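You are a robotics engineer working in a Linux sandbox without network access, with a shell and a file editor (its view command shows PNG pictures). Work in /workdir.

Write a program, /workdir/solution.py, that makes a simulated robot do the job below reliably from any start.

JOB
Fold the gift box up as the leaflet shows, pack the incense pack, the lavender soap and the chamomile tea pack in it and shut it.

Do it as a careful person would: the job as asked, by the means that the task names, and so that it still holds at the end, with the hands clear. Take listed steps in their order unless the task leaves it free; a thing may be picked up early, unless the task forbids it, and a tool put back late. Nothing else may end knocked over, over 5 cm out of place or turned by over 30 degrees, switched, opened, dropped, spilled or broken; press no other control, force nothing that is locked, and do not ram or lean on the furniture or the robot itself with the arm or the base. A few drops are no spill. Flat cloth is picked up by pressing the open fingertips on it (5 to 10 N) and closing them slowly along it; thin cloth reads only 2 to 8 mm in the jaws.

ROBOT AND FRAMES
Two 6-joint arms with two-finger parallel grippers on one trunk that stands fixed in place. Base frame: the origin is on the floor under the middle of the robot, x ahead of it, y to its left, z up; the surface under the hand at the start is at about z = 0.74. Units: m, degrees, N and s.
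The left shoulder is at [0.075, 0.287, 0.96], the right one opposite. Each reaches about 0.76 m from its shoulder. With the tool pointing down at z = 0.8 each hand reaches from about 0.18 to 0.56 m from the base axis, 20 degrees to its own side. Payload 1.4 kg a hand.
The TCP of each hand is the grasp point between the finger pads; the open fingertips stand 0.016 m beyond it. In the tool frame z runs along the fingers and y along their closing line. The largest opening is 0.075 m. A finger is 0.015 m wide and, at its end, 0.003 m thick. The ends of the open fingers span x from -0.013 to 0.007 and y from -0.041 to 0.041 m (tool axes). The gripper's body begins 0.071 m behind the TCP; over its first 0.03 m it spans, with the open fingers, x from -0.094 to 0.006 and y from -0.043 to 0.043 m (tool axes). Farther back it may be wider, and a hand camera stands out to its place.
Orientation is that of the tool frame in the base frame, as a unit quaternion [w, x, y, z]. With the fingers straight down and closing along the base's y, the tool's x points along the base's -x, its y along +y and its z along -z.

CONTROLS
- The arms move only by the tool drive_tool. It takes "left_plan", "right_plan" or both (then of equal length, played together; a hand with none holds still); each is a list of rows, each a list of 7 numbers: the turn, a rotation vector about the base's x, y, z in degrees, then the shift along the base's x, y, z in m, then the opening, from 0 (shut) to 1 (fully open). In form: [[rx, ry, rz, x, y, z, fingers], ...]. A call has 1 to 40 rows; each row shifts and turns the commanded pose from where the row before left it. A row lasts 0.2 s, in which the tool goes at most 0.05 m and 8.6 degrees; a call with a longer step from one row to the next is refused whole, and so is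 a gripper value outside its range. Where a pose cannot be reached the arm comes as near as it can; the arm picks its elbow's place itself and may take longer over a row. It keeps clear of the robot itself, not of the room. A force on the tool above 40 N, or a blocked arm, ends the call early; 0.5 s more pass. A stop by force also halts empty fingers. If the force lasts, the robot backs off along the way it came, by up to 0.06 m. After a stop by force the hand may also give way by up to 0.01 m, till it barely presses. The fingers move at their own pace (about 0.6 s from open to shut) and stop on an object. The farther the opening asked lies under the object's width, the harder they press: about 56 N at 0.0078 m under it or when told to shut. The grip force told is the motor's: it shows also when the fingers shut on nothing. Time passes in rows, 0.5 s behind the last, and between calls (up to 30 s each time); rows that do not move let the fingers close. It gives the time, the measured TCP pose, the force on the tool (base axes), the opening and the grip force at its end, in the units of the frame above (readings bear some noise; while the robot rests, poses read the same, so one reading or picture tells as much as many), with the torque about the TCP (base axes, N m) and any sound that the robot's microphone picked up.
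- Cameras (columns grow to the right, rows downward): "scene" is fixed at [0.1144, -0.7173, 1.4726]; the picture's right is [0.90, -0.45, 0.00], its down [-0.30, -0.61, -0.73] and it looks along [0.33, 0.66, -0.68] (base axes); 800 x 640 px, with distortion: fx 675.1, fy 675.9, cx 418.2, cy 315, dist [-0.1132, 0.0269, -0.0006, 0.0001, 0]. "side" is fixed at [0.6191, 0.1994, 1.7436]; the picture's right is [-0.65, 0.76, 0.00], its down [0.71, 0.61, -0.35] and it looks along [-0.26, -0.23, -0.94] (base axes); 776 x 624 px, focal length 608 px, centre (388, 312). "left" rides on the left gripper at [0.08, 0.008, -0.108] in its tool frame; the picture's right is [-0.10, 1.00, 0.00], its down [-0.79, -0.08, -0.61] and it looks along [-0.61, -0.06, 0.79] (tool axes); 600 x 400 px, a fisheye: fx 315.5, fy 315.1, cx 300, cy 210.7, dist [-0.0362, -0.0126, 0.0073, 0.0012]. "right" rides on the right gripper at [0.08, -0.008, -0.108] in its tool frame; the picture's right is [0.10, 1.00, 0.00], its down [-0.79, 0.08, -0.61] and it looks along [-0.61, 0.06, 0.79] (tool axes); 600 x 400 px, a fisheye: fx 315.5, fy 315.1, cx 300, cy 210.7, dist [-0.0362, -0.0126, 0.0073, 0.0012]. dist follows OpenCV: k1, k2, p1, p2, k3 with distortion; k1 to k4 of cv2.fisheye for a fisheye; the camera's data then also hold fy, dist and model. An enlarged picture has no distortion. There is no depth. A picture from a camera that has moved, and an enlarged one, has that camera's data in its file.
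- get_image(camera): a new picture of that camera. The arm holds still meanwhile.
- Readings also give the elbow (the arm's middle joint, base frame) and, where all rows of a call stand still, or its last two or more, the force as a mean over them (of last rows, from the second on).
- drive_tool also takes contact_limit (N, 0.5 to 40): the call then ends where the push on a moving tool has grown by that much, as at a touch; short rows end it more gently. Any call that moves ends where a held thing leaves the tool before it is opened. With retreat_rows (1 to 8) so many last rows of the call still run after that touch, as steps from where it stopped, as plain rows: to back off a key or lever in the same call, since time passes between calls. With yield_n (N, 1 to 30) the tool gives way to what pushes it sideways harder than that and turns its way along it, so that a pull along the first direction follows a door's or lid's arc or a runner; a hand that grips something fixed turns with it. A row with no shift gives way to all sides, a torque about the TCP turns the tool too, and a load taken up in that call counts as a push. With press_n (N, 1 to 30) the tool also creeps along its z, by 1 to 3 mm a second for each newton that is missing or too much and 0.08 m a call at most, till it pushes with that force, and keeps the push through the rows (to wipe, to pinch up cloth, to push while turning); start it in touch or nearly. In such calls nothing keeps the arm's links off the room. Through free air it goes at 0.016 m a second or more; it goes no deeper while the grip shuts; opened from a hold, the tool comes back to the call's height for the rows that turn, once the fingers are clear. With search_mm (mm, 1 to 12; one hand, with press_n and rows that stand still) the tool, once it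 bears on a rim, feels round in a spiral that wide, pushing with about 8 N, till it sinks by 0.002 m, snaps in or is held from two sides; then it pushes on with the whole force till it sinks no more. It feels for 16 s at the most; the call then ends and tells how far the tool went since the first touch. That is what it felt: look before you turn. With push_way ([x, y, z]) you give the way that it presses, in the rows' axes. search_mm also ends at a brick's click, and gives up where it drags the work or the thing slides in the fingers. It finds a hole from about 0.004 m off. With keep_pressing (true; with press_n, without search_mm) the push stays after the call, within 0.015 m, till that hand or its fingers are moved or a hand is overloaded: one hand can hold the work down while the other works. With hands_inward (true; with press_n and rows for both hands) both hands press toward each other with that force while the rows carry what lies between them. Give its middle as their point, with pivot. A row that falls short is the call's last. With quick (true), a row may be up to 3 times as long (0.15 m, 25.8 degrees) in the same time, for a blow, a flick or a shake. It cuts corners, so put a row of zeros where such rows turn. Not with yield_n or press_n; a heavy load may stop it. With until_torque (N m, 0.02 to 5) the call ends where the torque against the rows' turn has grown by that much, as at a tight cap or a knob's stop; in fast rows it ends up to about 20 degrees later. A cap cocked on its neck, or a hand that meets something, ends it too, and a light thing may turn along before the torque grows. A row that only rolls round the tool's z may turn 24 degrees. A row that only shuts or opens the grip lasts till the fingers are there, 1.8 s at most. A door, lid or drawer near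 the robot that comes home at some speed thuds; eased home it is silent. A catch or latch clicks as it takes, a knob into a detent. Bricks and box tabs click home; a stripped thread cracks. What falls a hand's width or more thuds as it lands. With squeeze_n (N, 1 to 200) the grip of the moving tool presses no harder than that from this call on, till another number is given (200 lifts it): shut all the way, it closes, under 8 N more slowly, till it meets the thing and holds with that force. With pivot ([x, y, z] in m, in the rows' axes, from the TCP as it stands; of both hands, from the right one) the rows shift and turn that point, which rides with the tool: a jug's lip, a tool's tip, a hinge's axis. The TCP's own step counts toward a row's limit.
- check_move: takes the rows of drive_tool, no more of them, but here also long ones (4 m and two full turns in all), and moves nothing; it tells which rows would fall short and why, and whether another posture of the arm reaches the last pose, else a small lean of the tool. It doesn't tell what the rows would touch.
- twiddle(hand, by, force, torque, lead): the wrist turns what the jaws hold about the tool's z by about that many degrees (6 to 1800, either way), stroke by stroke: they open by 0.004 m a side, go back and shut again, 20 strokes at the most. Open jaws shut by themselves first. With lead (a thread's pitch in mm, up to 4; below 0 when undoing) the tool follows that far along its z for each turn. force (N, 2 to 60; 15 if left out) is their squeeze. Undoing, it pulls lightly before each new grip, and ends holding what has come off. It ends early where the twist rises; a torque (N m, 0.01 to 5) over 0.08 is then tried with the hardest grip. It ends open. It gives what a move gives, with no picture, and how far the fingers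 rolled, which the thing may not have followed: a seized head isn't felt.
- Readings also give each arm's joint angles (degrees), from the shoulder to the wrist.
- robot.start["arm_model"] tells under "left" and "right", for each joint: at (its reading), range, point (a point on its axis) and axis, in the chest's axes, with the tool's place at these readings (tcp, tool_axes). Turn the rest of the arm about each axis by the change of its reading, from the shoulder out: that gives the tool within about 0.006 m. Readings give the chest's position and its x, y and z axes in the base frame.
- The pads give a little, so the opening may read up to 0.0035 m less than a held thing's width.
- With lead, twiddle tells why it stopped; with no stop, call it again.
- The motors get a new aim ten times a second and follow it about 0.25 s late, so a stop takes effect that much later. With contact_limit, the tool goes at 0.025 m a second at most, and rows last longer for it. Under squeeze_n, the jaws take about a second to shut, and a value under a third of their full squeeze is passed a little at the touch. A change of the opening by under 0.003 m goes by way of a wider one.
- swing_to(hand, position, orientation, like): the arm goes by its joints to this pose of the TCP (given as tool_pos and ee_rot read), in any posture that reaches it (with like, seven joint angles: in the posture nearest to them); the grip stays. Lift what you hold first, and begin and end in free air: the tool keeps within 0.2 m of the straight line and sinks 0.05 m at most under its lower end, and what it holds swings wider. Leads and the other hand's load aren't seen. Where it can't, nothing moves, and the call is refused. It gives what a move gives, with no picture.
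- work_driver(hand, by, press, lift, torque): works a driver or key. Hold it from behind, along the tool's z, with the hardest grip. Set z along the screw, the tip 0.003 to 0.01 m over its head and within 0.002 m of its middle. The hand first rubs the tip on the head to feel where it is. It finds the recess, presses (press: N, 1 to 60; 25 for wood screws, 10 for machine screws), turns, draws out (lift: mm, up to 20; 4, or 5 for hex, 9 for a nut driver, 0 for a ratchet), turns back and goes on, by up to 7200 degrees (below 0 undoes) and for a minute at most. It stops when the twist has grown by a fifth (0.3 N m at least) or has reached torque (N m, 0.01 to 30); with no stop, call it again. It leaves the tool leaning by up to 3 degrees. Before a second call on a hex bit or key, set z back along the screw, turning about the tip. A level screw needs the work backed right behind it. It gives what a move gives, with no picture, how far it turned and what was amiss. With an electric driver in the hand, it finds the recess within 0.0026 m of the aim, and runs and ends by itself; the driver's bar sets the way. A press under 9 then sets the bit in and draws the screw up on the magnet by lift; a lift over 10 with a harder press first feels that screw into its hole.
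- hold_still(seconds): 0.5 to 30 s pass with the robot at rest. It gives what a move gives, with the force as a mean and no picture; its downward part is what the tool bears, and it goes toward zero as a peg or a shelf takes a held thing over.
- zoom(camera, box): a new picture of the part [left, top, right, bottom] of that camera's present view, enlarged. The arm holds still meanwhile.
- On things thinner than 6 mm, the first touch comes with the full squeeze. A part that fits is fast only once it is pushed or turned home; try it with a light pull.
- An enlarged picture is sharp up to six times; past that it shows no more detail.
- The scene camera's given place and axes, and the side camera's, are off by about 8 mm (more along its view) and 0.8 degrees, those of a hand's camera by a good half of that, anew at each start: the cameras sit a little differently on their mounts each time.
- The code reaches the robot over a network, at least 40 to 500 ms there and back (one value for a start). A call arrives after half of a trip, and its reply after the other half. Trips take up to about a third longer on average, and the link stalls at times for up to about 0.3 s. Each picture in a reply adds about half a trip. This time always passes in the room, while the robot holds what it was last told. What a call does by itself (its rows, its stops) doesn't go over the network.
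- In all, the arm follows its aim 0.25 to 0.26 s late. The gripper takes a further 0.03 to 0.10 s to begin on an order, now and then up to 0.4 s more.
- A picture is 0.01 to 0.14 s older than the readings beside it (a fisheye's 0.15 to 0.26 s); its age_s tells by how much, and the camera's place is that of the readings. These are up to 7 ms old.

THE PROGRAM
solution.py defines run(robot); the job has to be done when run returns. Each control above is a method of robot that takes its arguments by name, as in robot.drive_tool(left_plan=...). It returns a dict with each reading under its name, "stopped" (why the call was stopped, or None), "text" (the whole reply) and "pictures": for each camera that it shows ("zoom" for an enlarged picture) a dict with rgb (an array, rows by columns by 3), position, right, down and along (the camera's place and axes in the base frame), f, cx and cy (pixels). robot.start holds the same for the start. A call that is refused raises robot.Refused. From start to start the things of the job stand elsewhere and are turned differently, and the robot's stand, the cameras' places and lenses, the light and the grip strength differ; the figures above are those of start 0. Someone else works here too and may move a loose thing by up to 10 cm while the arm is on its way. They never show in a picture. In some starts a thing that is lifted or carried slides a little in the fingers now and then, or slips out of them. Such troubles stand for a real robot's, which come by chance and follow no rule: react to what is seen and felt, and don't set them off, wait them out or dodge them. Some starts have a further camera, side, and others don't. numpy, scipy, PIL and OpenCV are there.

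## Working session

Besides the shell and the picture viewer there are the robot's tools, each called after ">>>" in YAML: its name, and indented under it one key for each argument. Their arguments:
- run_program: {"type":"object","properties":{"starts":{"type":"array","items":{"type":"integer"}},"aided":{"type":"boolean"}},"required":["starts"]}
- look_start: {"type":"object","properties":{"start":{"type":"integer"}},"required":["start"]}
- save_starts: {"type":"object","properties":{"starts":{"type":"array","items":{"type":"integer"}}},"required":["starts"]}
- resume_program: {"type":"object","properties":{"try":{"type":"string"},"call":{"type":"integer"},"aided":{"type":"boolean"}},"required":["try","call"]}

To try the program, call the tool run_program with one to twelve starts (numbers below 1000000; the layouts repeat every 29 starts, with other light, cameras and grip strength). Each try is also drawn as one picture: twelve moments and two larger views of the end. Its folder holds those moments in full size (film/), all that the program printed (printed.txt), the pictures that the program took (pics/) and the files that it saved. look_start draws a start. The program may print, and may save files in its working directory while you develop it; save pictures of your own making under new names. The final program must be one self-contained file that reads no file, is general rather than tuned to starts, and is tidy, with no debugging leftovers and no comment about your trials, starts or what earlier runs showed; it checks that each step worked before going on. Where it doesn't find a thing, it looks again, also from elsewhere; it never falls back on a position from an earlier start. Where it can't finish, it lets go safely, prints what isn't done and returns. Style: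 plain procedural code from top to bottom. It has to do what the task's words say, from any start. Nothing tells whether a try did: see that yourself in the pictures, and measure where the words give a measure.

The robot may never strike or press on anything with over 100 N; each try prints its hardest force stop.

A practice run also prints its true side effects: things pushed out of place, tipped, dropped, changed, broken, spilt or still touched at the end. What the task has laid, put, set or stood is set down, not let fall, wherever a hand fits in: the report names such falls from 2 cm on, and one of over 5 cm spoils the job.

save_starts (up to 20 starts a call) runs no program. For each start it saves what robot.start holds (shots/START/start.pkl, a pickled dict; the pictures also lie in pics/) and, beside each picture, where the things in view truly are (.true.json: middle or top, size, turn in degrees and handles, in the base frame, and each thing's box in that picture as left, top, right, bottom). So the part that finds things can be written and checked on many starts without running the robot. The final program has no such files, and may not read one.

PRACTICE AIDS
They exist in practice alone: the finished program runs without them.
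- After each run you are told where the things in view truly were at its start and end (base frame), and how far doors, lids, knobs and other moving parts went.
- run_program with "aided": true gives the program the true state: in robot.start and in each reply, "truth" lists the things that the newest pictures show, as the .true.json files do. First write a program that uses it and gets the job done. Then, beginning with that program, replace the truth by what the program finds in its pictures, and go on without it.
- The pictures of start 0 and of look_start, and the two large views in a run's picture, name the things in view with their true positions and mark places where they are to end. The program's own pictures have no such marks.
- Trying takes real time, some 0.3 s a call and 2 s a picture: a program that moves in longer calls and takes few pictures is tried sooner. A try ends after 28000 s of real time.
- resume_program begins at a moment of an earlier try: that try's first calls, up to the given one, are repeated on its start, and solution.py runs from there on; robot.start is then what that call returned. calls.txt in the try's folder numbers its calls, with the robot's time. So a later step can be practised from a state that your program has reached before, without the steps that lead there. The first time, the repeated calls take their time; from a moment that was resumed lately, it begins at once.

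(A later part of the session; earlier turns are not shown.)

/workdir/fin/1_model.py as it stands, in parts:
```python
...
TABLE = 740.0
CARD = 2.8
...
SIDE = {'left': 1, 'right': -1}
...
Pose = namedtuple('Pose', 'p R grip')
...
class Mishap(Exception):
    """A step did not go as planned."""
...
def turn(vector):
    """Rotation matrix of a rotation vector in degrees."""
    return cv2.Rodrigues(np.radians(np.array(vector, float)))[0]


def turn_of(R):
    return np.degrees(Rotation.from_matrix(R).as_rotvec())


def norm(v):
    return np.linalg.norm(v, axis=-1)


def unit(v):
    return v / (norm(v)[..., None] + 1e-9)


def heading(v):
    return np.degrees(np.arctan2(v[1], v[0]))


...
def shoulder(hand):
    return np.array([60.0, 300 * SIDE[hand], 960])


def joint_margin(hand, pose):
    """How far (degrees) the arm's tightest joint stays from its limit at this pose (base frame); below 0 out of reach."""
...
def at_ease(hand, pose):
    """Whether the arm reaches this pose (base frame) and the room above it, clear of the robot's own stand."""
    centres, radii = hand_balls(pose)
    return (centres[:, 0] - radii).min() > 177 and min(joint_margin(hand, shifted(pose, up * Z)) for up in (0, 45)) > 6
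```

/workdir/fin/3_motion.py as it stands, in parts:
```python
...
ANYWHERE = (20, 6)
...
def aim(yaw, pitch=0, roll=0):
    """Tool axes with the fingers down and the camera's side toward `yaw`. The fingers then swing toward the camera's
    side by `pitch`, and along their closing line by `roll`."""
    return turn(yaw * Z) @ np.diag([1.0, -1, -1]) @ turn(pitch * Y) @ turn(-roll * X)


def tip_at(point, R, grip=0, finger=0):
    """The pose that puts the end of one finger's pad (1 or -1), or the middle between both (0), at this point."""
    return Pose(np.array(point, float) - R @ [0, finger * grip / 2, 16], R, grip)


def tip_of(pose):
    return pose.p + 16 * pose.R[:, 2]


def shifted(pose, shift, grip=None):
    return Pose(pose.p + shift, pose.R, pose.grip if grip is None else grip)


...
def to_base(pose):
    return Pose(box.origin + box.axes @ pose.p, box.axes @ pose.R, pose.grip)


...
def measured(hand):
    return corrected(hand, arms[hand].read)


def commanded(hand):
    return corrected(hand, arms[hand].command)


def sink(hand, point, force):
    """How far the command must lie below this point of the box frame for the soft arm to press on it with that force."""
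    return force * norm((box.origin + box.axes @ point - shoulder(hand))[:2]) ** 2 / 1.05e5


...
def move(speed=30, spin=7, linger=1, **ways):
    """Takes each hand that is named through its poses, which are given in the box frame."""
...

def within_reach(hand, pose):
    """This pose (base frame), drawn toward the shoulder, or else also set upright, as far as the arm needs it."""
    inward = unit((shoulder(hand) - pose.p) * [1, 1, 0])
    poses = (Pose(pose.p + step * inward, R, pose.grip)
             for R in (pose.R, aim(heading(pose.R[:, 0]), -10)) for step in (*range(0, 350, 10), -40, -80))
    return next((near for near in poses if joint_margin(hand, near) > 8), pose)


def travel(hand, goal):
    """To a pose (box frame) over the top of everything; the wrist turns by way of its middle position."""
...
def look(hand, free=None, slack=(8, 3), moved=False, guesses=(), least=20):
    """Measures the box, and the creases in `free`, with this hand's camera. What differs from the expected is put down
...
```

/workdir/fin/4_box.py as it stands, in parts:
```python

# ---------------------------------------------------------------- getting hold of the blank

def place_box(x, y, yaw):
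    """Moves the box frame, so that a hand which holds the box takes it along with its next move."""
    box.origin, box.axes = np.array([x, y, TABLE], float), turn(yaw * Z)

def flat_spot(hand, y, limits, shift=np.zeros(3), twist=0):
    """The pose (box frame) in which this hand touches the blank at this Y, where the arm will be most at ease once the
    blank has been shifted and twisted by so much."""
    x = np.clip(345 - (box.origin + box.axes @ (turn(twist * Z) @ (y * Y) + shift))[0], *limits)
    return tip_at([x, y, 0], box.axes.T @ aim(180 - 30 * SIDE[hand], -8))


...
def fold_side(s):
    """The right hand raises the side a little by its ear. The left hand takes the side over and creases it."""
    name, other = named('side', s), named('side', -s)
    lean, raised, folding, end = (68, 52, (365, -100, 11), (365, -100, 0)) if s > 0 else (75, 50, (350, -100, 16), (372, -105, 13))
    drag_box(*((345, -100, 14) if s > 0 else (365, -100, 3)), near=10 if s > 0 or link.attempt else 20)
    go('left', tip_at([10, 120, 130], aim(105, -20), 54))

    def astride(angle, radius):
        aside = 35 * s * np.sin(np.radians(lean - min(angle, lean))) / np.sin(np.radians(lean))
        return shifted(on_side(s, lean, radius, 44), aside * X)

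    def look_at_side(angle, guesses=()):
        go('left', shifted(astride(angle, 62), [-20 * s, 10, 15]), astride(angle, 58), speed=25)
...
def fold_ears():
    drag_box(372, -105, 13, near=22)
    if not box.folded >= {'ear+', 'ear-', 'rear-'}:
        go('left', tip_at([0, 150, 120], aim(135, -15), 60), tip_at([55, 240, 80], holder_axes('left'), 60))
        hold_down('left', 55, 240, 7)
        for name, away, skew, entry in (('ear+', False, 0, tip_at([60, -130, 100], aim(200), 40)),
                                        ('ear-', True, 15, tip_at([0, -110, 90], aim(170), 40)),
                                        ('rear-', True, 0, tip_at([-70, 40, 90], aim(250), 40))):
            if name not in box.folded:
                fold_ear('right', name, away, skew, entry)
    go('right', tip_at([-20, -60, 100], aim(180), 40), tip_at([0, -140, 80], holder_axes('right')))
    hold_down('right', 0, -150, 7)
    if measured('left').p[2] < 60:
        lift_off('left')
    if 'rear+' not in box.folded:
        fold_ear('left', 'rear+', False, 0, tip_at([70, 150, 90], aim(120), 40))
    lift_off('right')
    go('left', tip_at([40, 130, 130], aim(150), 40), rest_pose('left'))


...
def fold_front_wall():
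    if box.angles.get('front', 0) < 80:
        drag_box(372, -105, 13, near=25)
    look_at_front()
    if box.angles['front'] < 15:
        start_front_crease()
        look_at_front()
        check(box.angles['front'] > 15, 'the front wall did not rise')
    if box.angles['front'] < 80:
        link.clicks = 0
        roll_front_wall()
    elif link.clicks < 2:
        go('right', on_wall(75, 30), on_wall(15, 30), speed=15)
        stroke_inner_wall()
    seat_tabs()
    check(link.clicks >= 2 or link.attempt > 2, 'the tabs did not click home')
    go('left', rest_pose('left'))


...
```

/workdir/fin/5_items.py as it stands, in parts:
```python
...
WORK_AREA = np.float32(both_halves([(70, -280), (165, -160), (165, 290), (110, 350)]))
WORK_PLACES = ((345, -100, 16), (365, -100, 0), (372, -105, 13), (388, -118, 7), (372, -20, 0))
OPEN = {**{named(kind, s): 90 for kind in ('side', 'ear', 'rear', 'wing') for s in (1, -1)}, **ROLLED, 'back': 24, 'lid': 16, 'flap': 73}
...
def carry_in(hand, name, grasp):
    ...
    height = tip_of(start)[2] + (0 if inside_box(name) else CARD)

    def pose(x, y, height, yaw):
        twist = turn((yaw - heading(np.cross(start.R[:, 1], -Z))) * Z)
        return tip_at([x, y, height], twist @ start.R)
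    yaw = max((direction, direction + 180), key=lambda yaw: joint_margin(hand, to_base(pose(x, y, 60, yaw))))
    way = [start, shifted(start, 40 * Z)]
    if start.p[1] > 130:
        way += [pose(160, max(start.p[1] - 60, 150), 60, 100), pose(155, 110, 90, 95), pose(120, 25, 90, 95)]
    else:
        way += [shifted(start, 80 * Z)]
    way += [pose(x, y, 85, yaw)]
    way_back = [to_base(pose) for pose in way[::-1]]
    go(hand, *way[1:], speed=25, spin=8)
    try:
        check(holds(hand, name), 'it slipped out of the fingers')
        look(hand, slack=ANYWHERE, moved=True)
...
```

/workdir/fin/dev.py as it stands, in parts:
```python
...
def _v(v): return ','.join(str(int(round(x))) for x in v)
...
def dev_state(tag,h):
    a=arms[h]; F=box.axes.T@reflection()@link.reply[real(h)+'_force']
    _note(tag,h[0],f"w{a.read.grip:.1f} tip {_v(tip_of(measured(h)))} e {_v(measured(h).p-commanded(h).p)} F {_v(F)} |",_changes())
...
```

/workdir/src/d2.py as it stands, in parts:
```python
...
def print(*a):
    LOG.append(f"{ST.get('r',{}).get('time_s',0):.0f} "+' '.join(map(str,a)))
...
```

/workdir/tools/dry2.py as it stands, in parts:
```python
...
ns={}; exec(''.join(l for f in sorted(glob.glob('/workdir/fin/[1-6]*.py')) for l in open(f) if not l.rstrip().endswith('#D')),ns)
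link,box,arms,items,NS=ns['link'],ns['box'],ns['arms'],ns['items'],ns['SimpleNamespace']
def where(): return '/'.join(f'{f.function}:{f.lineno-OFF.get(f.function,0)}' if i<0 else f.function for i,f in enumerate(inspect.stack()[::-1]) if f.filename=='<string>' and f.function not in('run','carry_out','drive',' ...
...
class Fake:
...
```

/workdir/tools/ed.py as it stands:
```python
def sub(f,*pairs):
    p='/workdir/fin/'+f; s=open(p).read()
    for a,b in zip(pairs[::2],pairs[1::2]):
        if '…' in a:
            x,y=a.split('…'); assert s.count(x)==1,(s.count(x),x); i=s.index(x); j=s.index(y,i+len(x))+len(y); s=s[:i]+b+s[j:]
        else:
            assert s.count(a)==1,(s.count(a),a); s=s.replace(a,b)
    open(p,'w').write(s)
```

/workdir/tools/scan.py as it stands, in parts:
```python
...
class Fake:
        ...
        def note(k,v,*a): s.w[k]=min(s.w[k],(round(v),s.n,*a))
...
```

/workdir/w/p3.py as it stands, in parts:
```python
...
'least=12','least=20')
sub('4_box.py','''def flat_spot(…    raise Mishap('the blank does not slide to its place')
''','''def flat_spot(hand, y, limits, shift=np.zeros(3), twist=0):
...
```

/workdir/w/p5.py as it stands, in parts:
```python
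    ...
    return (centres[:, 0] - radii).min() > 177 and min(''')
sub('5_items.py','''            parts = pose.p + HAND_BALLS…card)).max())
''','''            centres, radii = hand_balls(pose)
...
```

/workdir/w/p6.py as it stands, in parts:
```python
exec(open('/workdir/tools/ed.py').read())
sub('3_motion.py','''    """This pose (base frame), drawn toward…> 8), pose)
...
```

```bash
cd /workdir && cat tools/dry2.py tools/col.py; cat w/t10.py
```

```text
# dry run of fin/ : python3 tools/dry2.py START [skip]   (skip = leave out the folding steps)
import sys,pickle,json,glob,inspect
sys.path.insert(0,'/workdir/tools')
import col
from col import np,Rot,aik,placed,dist,PLATE,SG
s=int(sys.argv[1]); d=pickle.load(open(f'/workdir/shots/{s}/start.pkl','rb')); SKIP='skip' in sys.argv; ATT='retry' in sys.argv
T={}
for f in glob.glob(f'/workdir/shots/{s}/pics/*.true.json')+glob.glob(f'/workdir/shots/{s+29}/pics/*.true.json'):
    for t in json.load(open(f))['things']: T.setdefault(t['name'],t)
ns={}; exec(''.join(l for f in sorted(glob.glob('/workdir/fin/[1-6]*.py')) for l in open(f) if not l.rstrip().endswith('#D')),ns)
link,box,arms,items,NS=ns['link'],ns['box'],ns['arms'],ns['items'],ns['SimpleNamespace']
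def where(): return '/'.join(f'{f.function}:{f.lineno-OFF.get(f.function,0)}' if i<0 else f.function for i,f in enumerate(inspect.stack()[::-1]) if f.filename=='<string>' and f.function not in('run','carry_out','drive','call','move','go','<module>'))
OFF={}
def stack(): return {f.function:f.frame.f_locals for f in inspect.stack(0)}
TRUE={n:[np.array(T[n]['centre'])*1000,T[n]['yaw']] for n in ns['ITEMS'] if n in T}
import os
for n,v in eval(os.environ.get('MOVE','{}')).items(): TRUE[[k for k in TRUE if k.startswith(n)][0]]=[np.array([*v[:2],750.]),v[2]]
def boxparts():
    out=[]
    for n,(R,t) in ns['panel_frames'](box.angles).items():
        if n and n!='floor':
            P=np.array([(*p,z) for p in ns['PANELS'][n][3] for z in(-1.4,1.4)])
            out.append((col.Part(((P@R.T+t)@box.axes.T+box.origin)*[1,link.mirror,1]/1000,n),np.zeros(3),np.eye(3)))
    return out
class Fake:
    class Refused(Exception): pass
    start=d; n=0; rows=0
    def __init__(s):
        s.P={h:[np.array(d[h+'_tool_pos']),Rot.from_quat(np.array(d[h+'_ee_rot'])[[1,2,3,0]]).as_matrix(),1.] for h in SG}; s.w={h:75 for h in SG}
    def reply(s):
        r=dict(d); r['text']='time_s'; r['stopped']=None
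        for h,(p,R,g) in s.P.items():
            r[h+'_tool_pos']=list(p); r[h+'_ee_rot']=list(Rot.from_matrix(R).as_quat()[[3,0,1,2]]); r[h+'_grip_width']=s.w[h]/1000
        if stack().get('touch',{}).get('dx')==6 and 'nudge' in stack(): r[ns['real']('right')+'_tool_pos'][2]+=.003
        return r
    def drive_tool(s,**kw):
        s.n+=1; n=len(kw.get('left_plan',kw.get('right_plan'))); wa=(1,);wp=(1,);wj=(999,);wt=(1,); wb=(1,); s.rows+=n+3; S=stack()
        for i in range(n):
            A={}
            for h in SG:
                P=s.P[h]
                if h+'_plan' in kw:
                    r=kw[h+'_plan'][i]; assert np.linalg.norm(r[:3])<=8.6 and np.linalg.norm(r[3:6])<=.05 and 0<=r[6]<=1,r
                    P[0]=P[0]+r[3:6]; P[1]=Rot.from_rotvec(np.radians(r[:3])).as_matrix()@P[1]
                    if r[6]>0: s.w[h]=r[6]*75
                    elif P[2]>0: s.w[h]=0 if 'jaws' not in S else 32 if 'pinch_ear' in S else ns['ITEMS'][S['pick_up']['name']][1] if 'pick_up' in S else 8.7 if S.keys()&{'roll_front_wall','stroke_inner_wall','seat_tabs','carry_box','shut_lid'} else 2
                    P[2]=r[6]
                p=P[0].copy(); low=min((p+P[1]@[x,y*s.w[h]/75,.016])[2] for x in(.0065,-.0055) for y in(.0375,-.0375)); p[2]+=max(0,.74-low)
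                q,m=aik(h,p,P[1]); wj=min(wj,(round(m),h,i,q.round().astype(int).tolist())); A[h]=placed(h,q,s.w[h]/1000,2)
                wp=min(wp,dist(A[h],PLATE)+(h,i))
                wt=min(wt,min(((a.V@R.T+p)[:,2].min()-.74,a.name,h,i) for a,p,R in A[h] if a.name[0]!='f' or a.name[-1] in'23'))
            wa=min(wa,dist(A['left'],A['right'])+(i,))
            if S.keys()&{'pack','travel','let_go','survey'} and hasattr(box,'angles') and len(box.angles)>3:
                if i==0: BP=boxparts()
                for h in SG:
                    if h+'_plan' in kw:
                        L=list(A[h])
                        if 'pack' in S and s.P[h][2]==0 and 'start' in S['pack']:
                            g=S['pack']['grasp']; it=items[S['pack']['name']]; M=ns['reflection']()
                            Q=(ns['cuboid'](ns['ITEMS'][S['pack']['name']],it.centre,it.yaw)-g.p)@g.R*[1,link.mirror,1]/1000
                            L.append((col.Part(Q,'item'),s.P[h][0],s.P[h][1]))
                        wb=min(wb,dist(L,BP)+(h,i))
        msg=''
        if wj[0]<3: msg+=f' joints {wj}'
        if wa[0]<.015: msg+=f' arms {wa[0]*1000:.0f} {wa[1:]}'
        if wp[0]<.010: msg+=f' plate {wp[0]*1000:.0f} {wp[1:]}'
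        if wt[0]<.005: msg+=f' table {wt[0]*1000:.0f} {wt[1:]}'
        if wb[0]<(.004 if 'put_down' in S else .015): msg+=f' box {wb[0]*1000:.0f} {wb[1:]}'
        if msg: print(' ',s.n,f'/{n}',where(),msg)
        return s.reply()
    def __getattr__(s,k):
        def f(**kw):
            s.n+=1; return s.reply()
        return f
def check(c,msg):
    if not c and (stack().keys()&{'shoving_way','parking_place'} or 'well' in msg or 'reach' in msg or 'slide' in msg): print('  CHECK',where(),msg); raise ns['Mishap'](msg)
def mir(n):
    c,y=TRUE[n]; return NS(centre=c*[1,link.mirror,1],yaw=y*link.mirror,quality=1)
def find_box(views,yaws,*a):
    if 'find_blank' in stack():
        b=T['gift box']; ns['place_box'](b['centre'][0]*1000,b['centre'][1]*1000*link.mirror,b['yaw'] if link.mirror>0 else 180-b['yaw'])
def look(hand,free=None,*a,**k):
    S=stack()
    for n in free or {}: box.angles.setdefault(n,0)
    if 'look_at_front' in S: box.angles.setdefault('front',0)
_pd=ns['put_down']
def put_down(hand,name,pose):
    _pd(hand,name,pose); p=ns['to_base'](pose); c=ns['tip_of'](p); c[2]=750
    TRUE[name]=[c*[1,link.mirror,1],ns['heading'](np.cross(p.R[:,1],[0,0,-1]))*link.mirror]; print('  put',name[:7],hand,c.round(),round(TRUE[name][1]))
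_sh=ns['shove']
def shove(name):
    _sh(name); h=min(SG,key=lambda h:np.linalg.norm(items[name].centre-ns['shoulder'](h))); a,b=ns['shoving_way'](name,h); w=ns['unit'](b.p-a.p)*60; print('  shove',name[:7],a.p.round(),a.R[:,2].round(2),w.round()); TRUE[name][0]=TRUE[name][0]+w*[1,link.mirror,1]; items[name]=mir(name)
ns['shove']=shove
ns.update(check=check,find_box=find_box,look=look,picture=lambda h:NS(colours={k:np.ones((2,2),np.float32) for k in ns['COLOURS']},hidden=np.zeros((2,2))),pixels=lambda v,P:np.zeros((len(P),2)),
  spot_item=lambda v,n,give=0:mir(n),calibrate_mount=lambda v,m,w:m,put_down=put_down)
_co=ns['carry_out']
def carry_out(title,step,*a):
    if SKIP and step.__name__ not in('find_blank','park','pack','fold_side','set_box_down') or SKIP and a==(-1,): return True
    if SKIP and step.__name__=='fold_side': ns['drag_box'](345,-100,14,10); ns['let_go'](); box.angles={**{k+s:88 for k in('side','ear','rear','wing') for s in'+-'},**ns['ROLLED'],'back':23,'lid':16,'flap':73}; ns['place_box'](372,-30,0); return True
    if SKIP and step.__name__=='set_box_down': return True
    link.attempt=0
    try:
        if ATT and step.__name__!='find_blank': link.attempt=1; ns['start_afresh'](step)
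        step(*a)
    except ns['Mishap'] as e: print('  FAILED',title,e)
    return True
ns['carry_out']=carry_out
f=Fake(); print('start',s); ns['run'](f); print('  calls',f.n,'rows',f.rows)
import numpy as np,sys
sys.path.insert(0,'/workdir/tools')
from geo import *
class Part:
    def __init__(s,P,name,step=.012):
        H=ConvexHull(P); eq=np.unique(H.equations.round(5),axis=0); s.eq=eq; s.name=name; s.V=P[H.vertices]
        E=set()
        for i,t in enumerate(H.simplices):
            for k in range(3):
                if np.abs(H.equations[i]-H.equations[H.neighbors[i,k]]).max()>1e-4: E.add(tuple(sorted((t[(k+1)%3],t[(k+2)%3]))))
        pts=[s.V]
        for a,b in E:
            n=int(np.linalg.norm(P[a]-P[b])/step)
            if n: pts.append(P[a]+np.arange(1,n+1)[:,None]/(n+1)*(P[b]-P[a]))
        s.P=np.vstack(pts); s.c=s.V.mean(0); s.r=np.linalg.norm(s.V-s.c,axis=1).max()
LN=['','up','fore','wr','roll','hand','f+','f-']
PARTS=[[Part(P,f'{LN[i]}{j}') for j,P in enumerate(L)] for i,L in enumerate(LINK+[finger(1,0),finger(-1,0)])]
def placed(h,q,w,first=1):
    F=frames(h,q); p,R=F[-1]; F=F+[(p+R[:,1]*w/2,R),(p-R[:,1]*w/2,R)]
    return [(a,p,R) for (p,R),L in list(zip(F,PARTS))[first:] for a in L]
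def pd(A,B):
    def one(A,B):
        a,p,R=A;b,q,S=B
        P=(a.P@R.T+p-q)@S
        return (P@b.eq[:,:3].T+b.eq[:,3]).max(1).min()
    return min(one(A,B),one(B,A))
def dist(LA,LB,cap=.06):
    best=(cap,'','')
    ca=np.array([p+R@a.c for a,p,R in LA]);cb=np.array([p+R@a.c for a,p,R in LB])
    lb=np.linalg.norm(ca[:,None]-cb[None],axis=2)-np.array([a.r for a,_,_ in LA])[:,None]-np.array([a.r for a,_,_ in LB])[None]
    for k in np.argsort(lb.ravel()):
        a,b=divmod(k,len(LB))
        if lb[a,b]>best[0]: break
        d=pd(LA[a],LB[b])
        if d<best[0]: best=(d,LA[a][0].name,LB[b][0].name)
    return best
PLATE=[(Part(box([-150,155],[-400,400],[740,875]),'plate',.03),np.zeros(3),np.eye(3))]
import sys; sys.path.insert(0,'/workdir/tools')
import col
from col import aik,placed,dist,PLATE
exec(open('/workdir/fin/1_model.py').read())
src=open('/workdir/fin/3_motion.py').read(); exec(src[src.index('def aim('):src.index('def swung')])
np.set_printoptions(precision=0,suppress=True)
q,m=aik('left',np.array([.4,.3,.8]),aim(180))
F=col.frames('left',q); p0,R0=F[-1]
for a,p,R in placed('left',q,.075,3):
    V=(a.V@R.T+p-p0)@R0*1000; print(a.name,V.min(0),V.max(0))
for yaw in (107,287):
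  for pitch,lean,grip in product((-5,-25),(0,10,-10,15,-15),(75,62)):
    pose=tip_at([229,347,744.5+.6*abs(lean)],aim(yaw,pitch,lean),grip)
    q,m=aik('left',pose.p/1000,pose.R)
    if m>0: d=dist(placed('left',q,grip/1000,2),PLATE); print(yaw,pitch,lean,grip,round(m),round(d[0]*1000),d[1],end=' | ')
```

```bash
cd /workdir && sed -i 's/if wp\[0\]<.010:/if wp[0]<.022:/' tools/dry2.py && python3 tools/dry2.py 6 2>&1 | grep -v "table -2\|table 1 " | cut -c1-150; grep -h -A3 "fold the ears in 0" runs/059_start*/log.txt | grep look | cut -c1-140
```

```text
start 6
  5 /5 find_blank/calibrate/ask  plate 16 ('hand3', 'plate', 'left', 1)
  17 /27 park/pick_up/travel/ask  joints (-17, 'left', 18, [-17, -59, 144, 105, 75, -92]) plate -0 ('f-0', 'plate', 'left', 23)
  18 /3 park/pick_up/ask  plate 17 ('f-3', 'plate', 'left', 1)
  19 /2 park/pick_up/settle/ask  plate 18 ('f-2', 'plate', 'left', 0)
  20 /5 park/pick_up/nudge/ask  plate 18 ('f-2', 'plate', 'left', 0)
  put lavende left [340. 430. 750.] -155
  30 /4 fold_side/drag_box/ask  plate 18 ('hand3', 'plate', 'left', 2)
  31 /3 fold_side/drag_box/ask  plate 16 ('hand3', 'plate', 'left', 1)
  72 /9 fold_side/look_at_side/ask  plate 16 ('f-2', 'plate', 'left', 7)
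  73 /2 fold_side/settle/ask  plate 16 ('f-2', 'plate', 'left', 0)
  74 /4 fold_side/nudge/ask  plate 17 ('f-2', 'plate', 'left', 1)
  75 /5 fold_side/jaws/ask  plate 20 ('hand1', 'plate', 'left', 0)
  76 /3 fold_side/jaws/ask  plate 20 ('hand1', 'plate', 'left', 0)
  77 /13 fold_side/ask  plate 20 ('hand1', 'plate', 'left', 0)
  105 /17 fold_ears/fold_ear/ask  plate 13 ('f+2', 'plate', 'right', 15)
  106 /4 fold_ears/fold_ear/ask  plate 13 ('f+2', 'plate', 'right', 0)
  107 /5 fold_ears/fold_ear/pinch_card/jaws/ask  plate 14 ('hand1', 'plate', 'right', 0)
  108 /27 fold_ears/fold_ear/ask  plate 14 ('hand1', 'plate', 'right', 0)
  186 /5 fold_wing/ask  plate 16 ('f-2', 'plate', 'left', 3)
  put incense right [372.  18. 750.] -180
  put lavende left [410. -49. 750.] 90
  put chamomi left [336. -49. 750.] 90
The gift box is folded, packed and shut.
  calls 279 rows 3020
400 look#48 r n106 b0.01 d -3,-9,1 t -1,0,0 side+84(88) side-83(88) ear+-13(-14) est 371,-105,14 true 372,-96,13
288 look#38 r n135 b0.00 d 12,3,0 t 2,0,1 side+89(85) side-83(88) ear+-6(-5) est 366,-105,12 true 353,-108,12
460 look#47 r n91 b0.00 d -16,-13,-2 t 0,0,-2 side+86(89) side-85(88) ear+-22(-22) est 366,-104,13 true 375,-90,14
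347 look#41 r n105 b0.00 d -12,-10,0 t 1,1,-1 side+85(88) side-85(88) ear+-19(-20) est 371,-109,13 true 377,-98,15
369 look#44 r n93 b0.00 d -21,-17,-1 t -1,0,-2 side+84(88) side-86(88) ear+-15(-16) est 369,-104,13 true 378,-90,15
```

```bash
cd /workdir && python3 - <<'EOF'
s=open('tools/dry2.py').read()
s=s.replace("        if msg: print(' ',s.n,f'/{n}',where(),msg)","""        if OFS:
            k=S['carry_out']['title'] if 'carry_out' in S else ''; w=WORST.setdefault(k,[(999,),(999,),(999,)]); wh=where().replace('/ask','')
            w[:]=min(w[0],(wj[0],wj[1][0],wh[-22:])),min(w[1],(round(wp[0]*1000),wh[-22:])),min(w[2],(round(wa[0]*1000),))
        elif msg: print(' ',s.n,f'/{n}',where(),msg)""")
s=s.replace("OFF={}","OFF={}; import os; OFS=eval(os.environ.get('OFS','None')); WORST={}")
s=s.replace("f=Fake();","""if OFS:
    _pb=ns['place_box']; ns['place_box']=lambda x,y,yaw:_pb(x+OFS[0],y+OFS[1],yaw+OFS[2]); ns['drag_box']=lambda x,y,yaw,near:ns['place_box'](x,y,yaw)
    ns['park']=lambda n:0; ns['at_packing_place']=lambda n:True
    import atexit; atexit.register(lambda:[print(f'{k[:22]:23}',*v) for k,v in WORST.items() if k[:4]!='find' and (v[0][0]<6 or v[1][0]<18 or v[2][0]<15)])
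f=Fake();""")
s=s.replace("print('  put',","OFS or print('  put',")
open('tools/dry2.py','w').write(s)
EOF
for o in "0,0,0" "-15,0,0" "15,0,0" "0,15,0" "0,-15,0" "0,0,5" "0,0,-5"; do echo "($o)"; done | xargs -P2 -I{} sh -c 'OFS="{}" python3 tools/dry2.py 0 > "w/ofs_{}.txt" 2>&1'; for f in w/ofs_*; do echo "== $f"; grep -v "^start\|calls\|The gift" "$f"; done
```

```text
== w/ofs_(-15,0,0).txt
fold the far side up    (11, 'r', 'fold_side') (13, 'fold_side') (56,)
fold the near side up   (10, 'r', 'fold_side') (1, 'fold_side/look_at_side') (51,)
fold the ears in        (6, 'l', 'fold_ears/fold_ear') (-2, 'fold_ears/fold_ear') (50,)
fold the near wing      (22, 'l', 'd_wing/pinch_card/jaws') (11, 'fold_wing') (60,)
pack the lavender soap  (-61, 'l', 'pack/carry_in') (60, 'arry_in/put_down/nudge') (60,)
== w/ofs_(0,-15,0).txt
fold the near side up   (7, 'r', 'fold_side') (14, 'fold_side/look_at_side') (51,)
fold the ears in        (6, 'l', 'fold_ears/fold_ear') (13, 'fold_ears/fold_ear') (50,)
fold the near wing      (20, 'l', 'd_wing/pinch_card/jaws') (16, 'fold_wing') (60,)
pack the lavender soap  (-61, 'l', 'pack/carry_in') (60, 'arry_in/put_down/nudge') (60,)
== w/ofs_(0,0,-5).txt
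fold the near side up   (10, 'r', 'fold_side') (17, 'fold_side/look_at_side') (51,)
fold the near wing      (7, 'l', 'fold_wing') (17, 'fold_wing') (60,)
pack the lavender soap  (-59, 'l', 'pack/carry_in') (60, 'arry_in/put_down/nudge') (60,)
== w/ofs_(0,0,0).txt
fold the near side up   (7, 'r', 'fold_side') (14, 'fold_side/look_at_side') (51,)
fold the ears in        (7, 'l', 'fold_ears/fold_ear') (13, 'fold_ears/fold_ear') (50,)
fold the near wing      (19, 'l', 'd_wing/pinch_card/jaws') (16, 'fold_wing') (60,)
pack the lavender soap  (-61, 'l', 'pack/carry_in') (60, 'arry_in/put_down/nudge') (60,)
== w/ofs_(0,0,5).txt
fold the far side up    (11, 'r', 'fold_side') (17, 'fold_side') (56,)
fold the near side up   (4, 'r', 'fold_side') (10, 'fold_side/look_at_side') (51,)
fold the ears in        (2, 'l', 'fold_ears/fold_ear') (1, 'fold_ears/fold_ear') (50,)
fold the near wing      (28, 'l', 'd_wing/pinch_card/jaws') (11, 'fold_wing') (60,)
== w/ofs_(0,15,0).txt
fold the near side up   (7, 'r', 'fold_side') (14, 'fold_side/look_at_side') (51,)
fold the ears in        (9, 'l', 'fold_ears/fold_ear') (13, 'fold_ears/fold_ear') (50,)
fold the near wing      (17, 'l', 'd_wing/pinch_card/jaws') (16, 'fold_wing') (60,)
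pack the lavender soap  (-61, 'l', 'pack/carry_in') (60, 'arry_in/put_down/nudge') (60,)
== w/ofs_(15,0,0).txt
fold the near side up   (4, 'r', 'fold_side') (27, 'fold_side/look_at_side') (51,)
fold the near wing      (15, 'l', 'fold_wing') (17, 'fold_wing') (60,)
pack the lavender soap  (-61, 'l', 'pack/carry_in') (60, 'arry_in/put_down/nudge') (60,)
```

```bash
cd /workdir && python3 - <<'EOF'
s=open('tools/dry2.py').read()
s=s.replace("    link.attempt=0\n","    link.attempt=0\n    if os.environ.get('UNTIL','#') in title: sys.exit()\n")
s=s.replace("and (v[0][0]<6 or v[1][0]<18 or v[2][0]<15)]","and (v[0][0]<6 or v[1][0]<18 or v[2][0]<15 or os.environ.get('ONLY','#') in k) and os.environ.get('ONLY','') in k]")
open('tools/dry2.py','w').write(s)
EOF
cat > tools/ofs.sh <<'EOF'
#!/bin/bash
# tools/ofs.sh ONLY UNTIL offsets...
cd /workdir; export ONLY="$1" UNTIL="$2"; shift 2
for o in "$@"; do echo "($o)"; done | xargs -P2 -I{} sh -c 'echo "{}" $(OFS="{}" python3 tools/dry2.py 0 2>&1 | grep -v "^start\|calls\|The gift" | cut -c24-)'
EOF
chmod +x tools/ofs.sh; tools/ofs.sh "far side" "near side" 0,0,0 12,-12,-5 17,-4,-9 10,0,-5 -10,10,0 10,10,-5 12,12,5 12,-12,5 -15,12,5 25,10,0;  tools/ofs.sh "near side" "ears" 6,0,-3 6,-15,-3 6,15,-3 20,0,-3 -8,0,-3 6,0,-8 20,0,2
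```

```text
(0,0,0) (11, 'r', 'fold_side') (25, 'fold_side') (56,)
(12,-12,-5) (0, 'l', 'fold_side/look_at_side') (35, 'fold_side') (56,)
(17,-4,-9) (-28, 'l', 'fold_side/look_at_side') (48, 'fold_side') (56,)
(10,0,-5) (10, 'l', 'fold_side/look_at_side') (39, 'fold_side') (56,)
(-10,10,0) (11, 'r', 'fold_side') (17, 'fold_side') (56,)
(10,10,-5) (11, 'r', 'fold_side') (36, 'fold_side') (56,)
(12,-12,5) (11, 'r', 'fold_side') (31, 'fold_side') (56,)
(12,12,5) (11, 'r', 'fold_side') (29, 'fold_side') (56,)
(-15,12,5) (11, 'r', 'fold_side') (7, 'fold_side') (56,)
(25,10,0) (11, 'r', 'fold_side') (44, 'fold_side') (56,)
(6,0,-3) (8, 'r', 'fold_side') (20, 'fold_side/look_at_side') (51,)
(6,-15,-3) (8, 'r', 'fold_side') (20, 'fold_side/look_at_side') (51,)
(6,15,-3) (8, 'r', 'fold_side') (20, 'fold_side/look_at_side') (51,)
(20,0,-3) (5, 'r', 'fold_side') (33, 'fold_side/look_at_side') (51,)
(-8,0,-3) (10, 'r', 'fold_side') (9, 'fold_side/look_at_side') (51,)
(6,0,-8) (11, 'r', 'fold_side') (22, 'fold_side/look_at_side') (51,)
(20,0,2) (2, 'r', 'fold_side') (30, 'fold_side/look_at_side') (51,)
```

```bash
cd /workdir && cp -r fin w/fin_059 && python3 - <<'EOF'
exec(open('tools/ed.py').read())
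sub('4_box.py',
'def drag_spot(hand, shift, twist):…    raise Mishap(\'the blank does not slide to its place\')',
'''# Points on the blank's edge behind which a finger can hook (also at the opposite X), and the way in which it then pushes.
HOOKS = {'left': (((77, 303, 0), -X), ((127.5, 230, 0), -X), ((30, 324, 0), -Y)), 'right': (((88, -165, 0), -X), ((0, -183.3, 0), Y))}


def drag_way(hand, shift, twist):
    """The first and last pose in which this hand takes its end of the blank along: hooked behind an edge, or else
    pressed on the card."""
    def moved(point):
        return turn(twist * Z) @ point + shift
    flat = hand == 'left' or box.angles.get('front', 0) < 5
    for (point, push), s, turned, pitch, lean in product(HOOKS[hand] * flat, (1, -1), (0, 90, -90), (-5, -20), (0, 12, 25)):
        point, push = np.multiply(point, [s, 1, 1]), push * [s, 1, 1]
        R = turn(lean * np.cross(Z, push)) @ aim(heading(push) + turned, pitch)
        way = tip_at(point - 16 * push, R), tip_at(moved(point) - 4 * push, R)
        if (moved(point) - point) @ push > max(5, 0.7 * norm(moved(point) - point)) and all(at_ease(hand, to_base(pose)) for pose in way):
            return way
    for y in (300, 260, 215, 160) if hand == 'left' else (-160, -105, -45) if flat else (-45,):
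        spot = flat_spot(hand, y, (-60, 70) if box.angles.get('side+', 0) < 10 else (-15, 15), shift, twist)
        way = shifted(spot, CARD * Z), shifted(spot, CARD * Z + moved(spot.p) - spot.p)
        if all(at_ease(hand, to_base(pose)) for pose in way):
            break
    return way


def drag_stroke(shift, twist):
    ways = {hand: drag_way(hand, shift, twist) for hand in SIDE}
    link.note('drag', shift[:2], round(twist), [(_v(tip_of(way[0])), round(heading(way[0].R[:, 0]))) for way in ways.values()])  #D
    move(**{hand: [shifted(start, 80 * Z), shifted(start, 12 * Z)] for hand, (start, _) in ways.items()}, spin=8)
    for stage, speed in ((0, 8), (1, 10)):
        move(**{hand: [shifted(way[stage], -(2 + sink(hand, way[stage].p, 4)) * Z)] for hand, way in ways.items()}, speed=speed)
        [dev_state(f'  s{stage}', hand) for hand in SIDE]  #D
    lags = {hand: (tip_of(end) - tip_of(measured(hand))) * [1, 1, 0] for hand, (_, end) in ways.items()}
    move(**{hand: [shifted(commanded(hand), lag)] for hand, lag in lags.items()}, speed=6)
    [dev_state(f'  s2 {_v(tip_of(ways[hand][1]))}', hand) for hand in SIDE]  #D
    box.origin, box.axes = box.origin + box.axes @ shift, box.axes @ turn(twist * Z)
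    move(**{hand: [shifted(measured(hand), up * Z, 0) for up in (5, 80)] for hand in SIDE}, speed=15)


def drag_box(x, y, yaw, near, judge='right'):
    """Slides the blank to this place with both hands, stroke by stroke, till the `judge` hand finds it near enough."""
    def still_to_go():
        return box.axes.T @ ([x, y, TABLE] - box.origin), turn_of(turn(yaw * Z) @ box.axes.T)[2]

    def miss():
        return max(norm(still_to_go()[0]), abs(still_to_go()[1]) / 0.4)
    if miss() < near and not link.attempt:
        return
    for stroke in range(10):
        for hand in sorted(SIDE, key=lambda hand: hand != judge):
            lookout = shifted(flat_spot(hand, 130 if hand == 'left' else -70, (-40, 15)), 95 * Z)
            (go if stroke else travel)(hand, lookout)
            look(hand, slack=ANYWHERE if hand == judge else (15, 4), moved=hand == judge)
            if miss() < 9 + 1.5 * stroke:
                return
        shift, twist = still_to_go()
        share = 1 / max(1, norm(shift) / 80, abs(twist) / 18)
        drag_stroke(share * shift, share * twist)
    raise Mishap('the blank does not slide to its place')''',
'''(68, 52, (365, -100, 11), (365, -100, 0)) if s > 0 else (75, 50, (350, -100, 16), (372, -105, 13))
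    drag_box(*((345, -100, 14) if s > 0 else (365, -100, 3)), near=10 if s > 0 or link.attempt else 20)''',
'''(68, 52, (365, -100, 11), (371, -100, -1)) if s > 0 else (75, 50, (350, -100, 16), EAR_PLACE)
    drag_box(*((341, -91, 15) if s > 0 else (371, -100, -1)), near=0 if s > 0 else 20, judge='left')''',
"    drag_box(372, -105, 13, near=22)","    drag_box(*EAR_PLACE, near=20)",
"drag_box(372, -105, 13, near=25)","drag_box(*EAR_PLACE, near=25)",
"# ---------------------------------------------------------------- getting hold of the blank\n",
"# ---------------------------------------------------------------- getting hold of the blank\n\nEAR_PLACE = (381, -105, 11)\n\n")
sub('3_motion.py',
'def within_reach(hand, pose):…pose)\n\n\ndef travel',
'''def within_reach(hand, pose):
    """This pose (base frame), moved toward or away from the shoulder, or else also set upright, as far as the arm needs it."""
    out = (pose.p - shoulder(hand)) * [1, 1, 0]
    steps = sorted((step for step in range(-400, 200, 10) if norm(out) + step > 220), key=abs)
    poses = (Pose(pose.p + step * unit(out), R, pose.grip) for R in (pose.R, aim(heading(pose.R[:, 0]), -10)) for step in steps)
    return next((near for near in poses if joint_margin(hand, near) > 8), pose)


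def travel''')
sub('5_items.py',
"        way += [pose(160, max(start.p[1] - 60, 150), 60, 100), pose(155, 110, 90, 95), pose(120, 25, 90, 95)]",
"        corner = np.array([160, max(start.p[1] - 60, 150)])\n        way += [pose(*(start.p[:2] + corner) / 2, 60, 165), pose(*corner, 60, 100), pose(155, 110, 90, 95), pose(120, 25, 90, 95)]",
"WORK_PLACES = ((345, -100, 16), (365, -100, 0), (372, -105, 13), (388, -118, 7), (372, -20, 0))",
"WORK_PLACES = ((341, -91, 16), (371, -100, -1), EAR_PLACE, (388, -118, 7), (372, -20, 0))")
EOF
sed -i "s/ns\['drag_box'\]=lambda x,y,yaw,near:/ns['drag_box']=lambda x,y,yaw,near,judge=0:/; s/ns\['drag_box'\](345,-100,14,10)/ns['drag_box'](341,-91,15,0,'left')/; s/if wp\[0\]<.022:/if wp[0]<.015:/" tools/dry2.py
(python3 tools/dry2.py 6 > w/o6 2>&1 & python3 tools/dry2.py 4 > w/o4 2>&1; wait); cat w/o6 w/o4 | grep -v "table -2\|table 1 " | cut -c1-150
```

```text
start 6
  put lavende left [340. 430. 750.] -155
  put incense right [372.  18. 750.] -180
  put lavende left [410. -49. 750.] 90
  put chamomi left [336. -49. 750.] 90
The gift box is folded, packed and shut.
  calls 282 rows 3046
start 4
  put incense right [ 580. -370.  750.] 172
  put chamomi left [370. 370. 750.] -167
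  put incense right [372.  18. 750.] -180
  put lavende left [410. -49. 750.] 90
  put chamomi left [336. -49. 750.] 90
The gift box is folded, packed and shut.
  calls 300 rows 3252
```

```bash
cd /workdir && for s in 13 4 7 8; do echo "--- $s"; grep -v taken runs/059_start$s/log.txt | sed -n '/fold and lock/,/raise the back/p' | cut -c1-135 | grep -A30 " low "; done; echo; for s in 13 4 7 8; do echo "--- $s"; grep -v taken runs/059_start$s/log.txt | sed -n '/shut the lid/,$p' | cut -c1-135 | tail -n 12 | grep -v "^[0-9]* \(65\|70\|75\|82\) "; done
```

```text
--- 13
589 low r w30.7 tip 11,-68,6 e 10,8,11 F 1,0,5 | ear+90 top97 inner56 front89 ear-90 side-90
598 jaws r w8.4 tip 10,-73,7 e 10,5,4 F 1,0,2 | top71 inner109
599 jaws r w12.4 tip 10,-74,7 e 10,4,4 F -1,0,3 | top78 inner102
602 jaws r w8.2 tip 1,-75,10 e 2,3,-5 F 1,-1,0 | top79
604 jaws r w9.0 tip 2,-76,10 e 2,3,-5 F 1,1,0 | 
604 >> heard: click, click
607 stroke r w9.0 tip 1,-76,8 e 2,3,22 F -5,1,16 | 
607 STOP stopped in row 2 (left hand): the force on the tool passed its limit at 40 
609 jaws r w9.3 tip 2,-76,6 e 2,2,19 F 0,0,15 | inner100
611 jaws r w13.2 tip 2,-76,7 e 2,2,21 F -1,0,1 | 
616 == raise the back wall 0
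--- 4
657 low r w30.5 tip 7,-69,5 e 7,7,11 F -1,1,7 | side-90 ear-90 front90 top97 inner56 ear+90
666 jaws r w8.5 tip 6,-75,7 e 6,3,4 F 1,1,2 | top72 inner108
668 jaws r w13.4 tip 6,-76,7 e 6,2,4 F -2,0,2 | top77 inner102
671 jaws r w8.3 tip -1,-78,12 e -1,1,-3 F 2,1,0 | top80
673 jaws r w8.7 tip -2,-78,12 e -2,0,-3 F 0,0,0 | 
673 >> heard: click, click
676 stroke r w8.7 tip 0,-78,9 e 0,1,24 F -5,1,15 | 
678 jaws r w9.5 tip 0,-77,6 e 1,1,21 F -3,0,14 | inner99
680 jaws r w13.4 tip 0,-78,7 e 0,1,22 F 0,1,0 | 
685 == raise the back wall 0
--- 7
533 low r w32.6 tip 7,-70,6 e 7,6,12 F 4,-1,6 | side-90 ear-91 front90 top97 inner58 ear+90
538 STOP stopped in row 3 (right hand): the held thing left the tool; the commanded 
543 jaws r w8.4 tip 5,-74,7 e 5,4,4 F 1,1,2 | top72 inner108
544 jaws r w13.3 tip 5,-74,7 e 5,4,4 F 2,1,1 | top70
547 jaws r w8.3 tip -1,-77,13 e -1,1,-2 F 0,0,0 | 
549 jaws r w9.1 tip -1,-77,13 e -1,1,-2 F -1,0,-1 | 
549 >> heard: click, click
552 stroke r w9.2 tip -1,-77,10 e -1,1,24 F -3,0,14 | top80 inner100
553 jaws r w9.4 tip 0,-77,6 e 0,1,21 F -3,0,13 | 
555 jaws r w13.3 tip 1,-77,7 e 1,1,21 F 1,0,1 | inner98
560 == raise the back wall 0
--- 8
555 low r w30.1 tip 8,-67,6 e 8,9,12 F -1,0,6 | ear-91 side-90 front90 top97 inner56 ear+91
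560 STOP stopped in row 3 (right hand): the held thing left the tool; the commanded 
565 jaws r w8.3 tip 7,-75,8 e 6,3,5 F 2,1,1 | top70 inner110
567 jaws r w13.0 tip 5,-77,8 e 5,1,5 F 0,0,2 | top76 inner103
570 jaws r w8.7 tip -3,-79,12 e -3,0,-3 F 2,0,0 | 
572 jaws r w9.0 tip -3,-78,12 e -3,0,-3 F 1,0,0 | 
572 >> heard: click, click
575 stroke r w9.1 tip -3,-78,10 e -3,0,25 F -5,0,15 | top80 inner100
576 jaws r w9.1 tip -2,-78,6 e -1,0,21 F -2,0,12 | 
578 jaws r w13.5 tip -1,-79,7 e -1,-1,22 F -3,0,13 | 
582 == raise the back wall 0

--- 13
950 60 l w0.1 tip 2,-13,118 e 2,-1,9 F 0,1,2 | back90 lid52
950 STOP stopped in row 6 (left hand): the held thing left the tool; the commanded p
954 STOP stopped in row 5 (left hand): the held thing left the tool; the commanded p
961 87 l w0.1 tip 4,-35,67 e 3,-5,10 F 1,1,4 | back87 lid87
964 out l w0.1 tip 4,-35,61 e 4,-6,14 F 0,2,4 | lid90 flap89
980 press l w0.1 tip 4,-39,52 e 4,-4,15 F -2,3,6 | back90 lid92
999 look#83 l n252 b0.01 d 2,13,-1 t 0,-1,0 back93(88) lid84(94) est 378,-37,-1 true 377,-47,359
1005 END 425 calls {'rear+': 89, 'ear+': 90, 'wing+': 88, 'side+': 90, 'back': 88, 'lid': 94, 'top': 89, 'inner': 90, 'front': 89, 'fla
--- 4
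1018 look#81 l n198 b0.01 d 2,3,-1 t -1,0,2 back28(28) lid16(16) est 376,-32,0 true 375,-32,1
1025 jaws r w8.8 tip 1,-78,35 e 1,0,-1 F 0,0,0 | 
1038 60 l w0.0 tip -4,-13,118 e -4,0,9 F -1,1,2 | back90 lid55
1048 87 l w0.0 tip -1,-30,69 e -1,-1,12 F 0,2,3 | lid87 flap96
1051 out l w0.0 tip -1,-35,65 e -1,-5,17 F -1,2,4 | lid89 flap90
1068 press l w0.0 tip -1,-37,54 e -1,-3,17 F -2,3,4 | back90 lid93 flap88
1087 look#82 l n227 b0.02 d 3,12,0 t 0,-1,1 back92(88) lid84(95) est 376,-32,0 true 375,-42,1
1093 END 428 calls {'side-': 90, 'rear-': 89, 'ear-': 90, 'back': 88, 'front': 90, 'top': 81, 'inner': 98, 'wing-': 88, 'side+': 90, 'l
--- 7
866 look#75 l n216 b0.01 d 2,-3,-2 t -2,3,2 back26(27) lid17(16) est 376,-37,1 true 373,-30,1
872 jaws r w9.0 tip 1,-78,36 e 1,0,0 F -1,0,0 | 
885 60 l w0.0 tip 2,-14,117 e 2,-2,8 F -1,1,2 | back90 lid55
895 87 l w0.0 tip 4,-30,73 e 4,-1,16 F 0,2,6 | lid84
898 out l w0.0 tip 4,-35,64 e 4,-5,17 F -1,1,3 | flap90 lid89
914 press l w0.0 tip 4,-38,53 e 4,-4,16 F -1,2,6 | back90 lid92
932 look#76 l n217 b0.01 d 4,12,0 t 0,1,0 back91(88) lid85(95) est 376,-37,1 true 373,-45,1
937 END 399 calls {'side-': 90, 'ear-': 90, 'front': 90, 'wing-': 88, 'flap': 85, 'rear-': 89, 'top': 81, 'back': 88, 'lid': 95, 'inner
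--- 8
893 look#78 l n216 b0.01 d 3,-1,-2 t 0,0,1 back29(29) lid16(15) est 379,-38,-1 true 378,-34,0
900 jaws r w9.1 tip 1,-78,34 e 1,0,-2 F 0,0,0 | 
912 60 l w0.0 tip 0,-9,116 e 0,3,7 F 0,1,2 | lid53 back90
923 87 l w0.0 tip 4,-27,73 e 4,3,16 F -1,2,4 | lid84
926 out l w0.0 tip 4,-30,64 e 4,0,17 F -2,1,4 | lid89 flap90
942 press l w0.0 tip 4,-34,54 e 4,1,17 F -1,3,6 | lid92 back90
960 look#79 l n253 b0.01 d 0,13,0 t 0,-1,1 back94(88) lid84(95) est 379,-38,-1 true 380,-47,-1
966 END 410 calls {'wing-': 88, 'rear-': 89, 'ear-': 90, 'side-': 90, 'lid': 95, 'back': 88, 'flap': 85, 'front': 90, 'top': 81, 'inner
```

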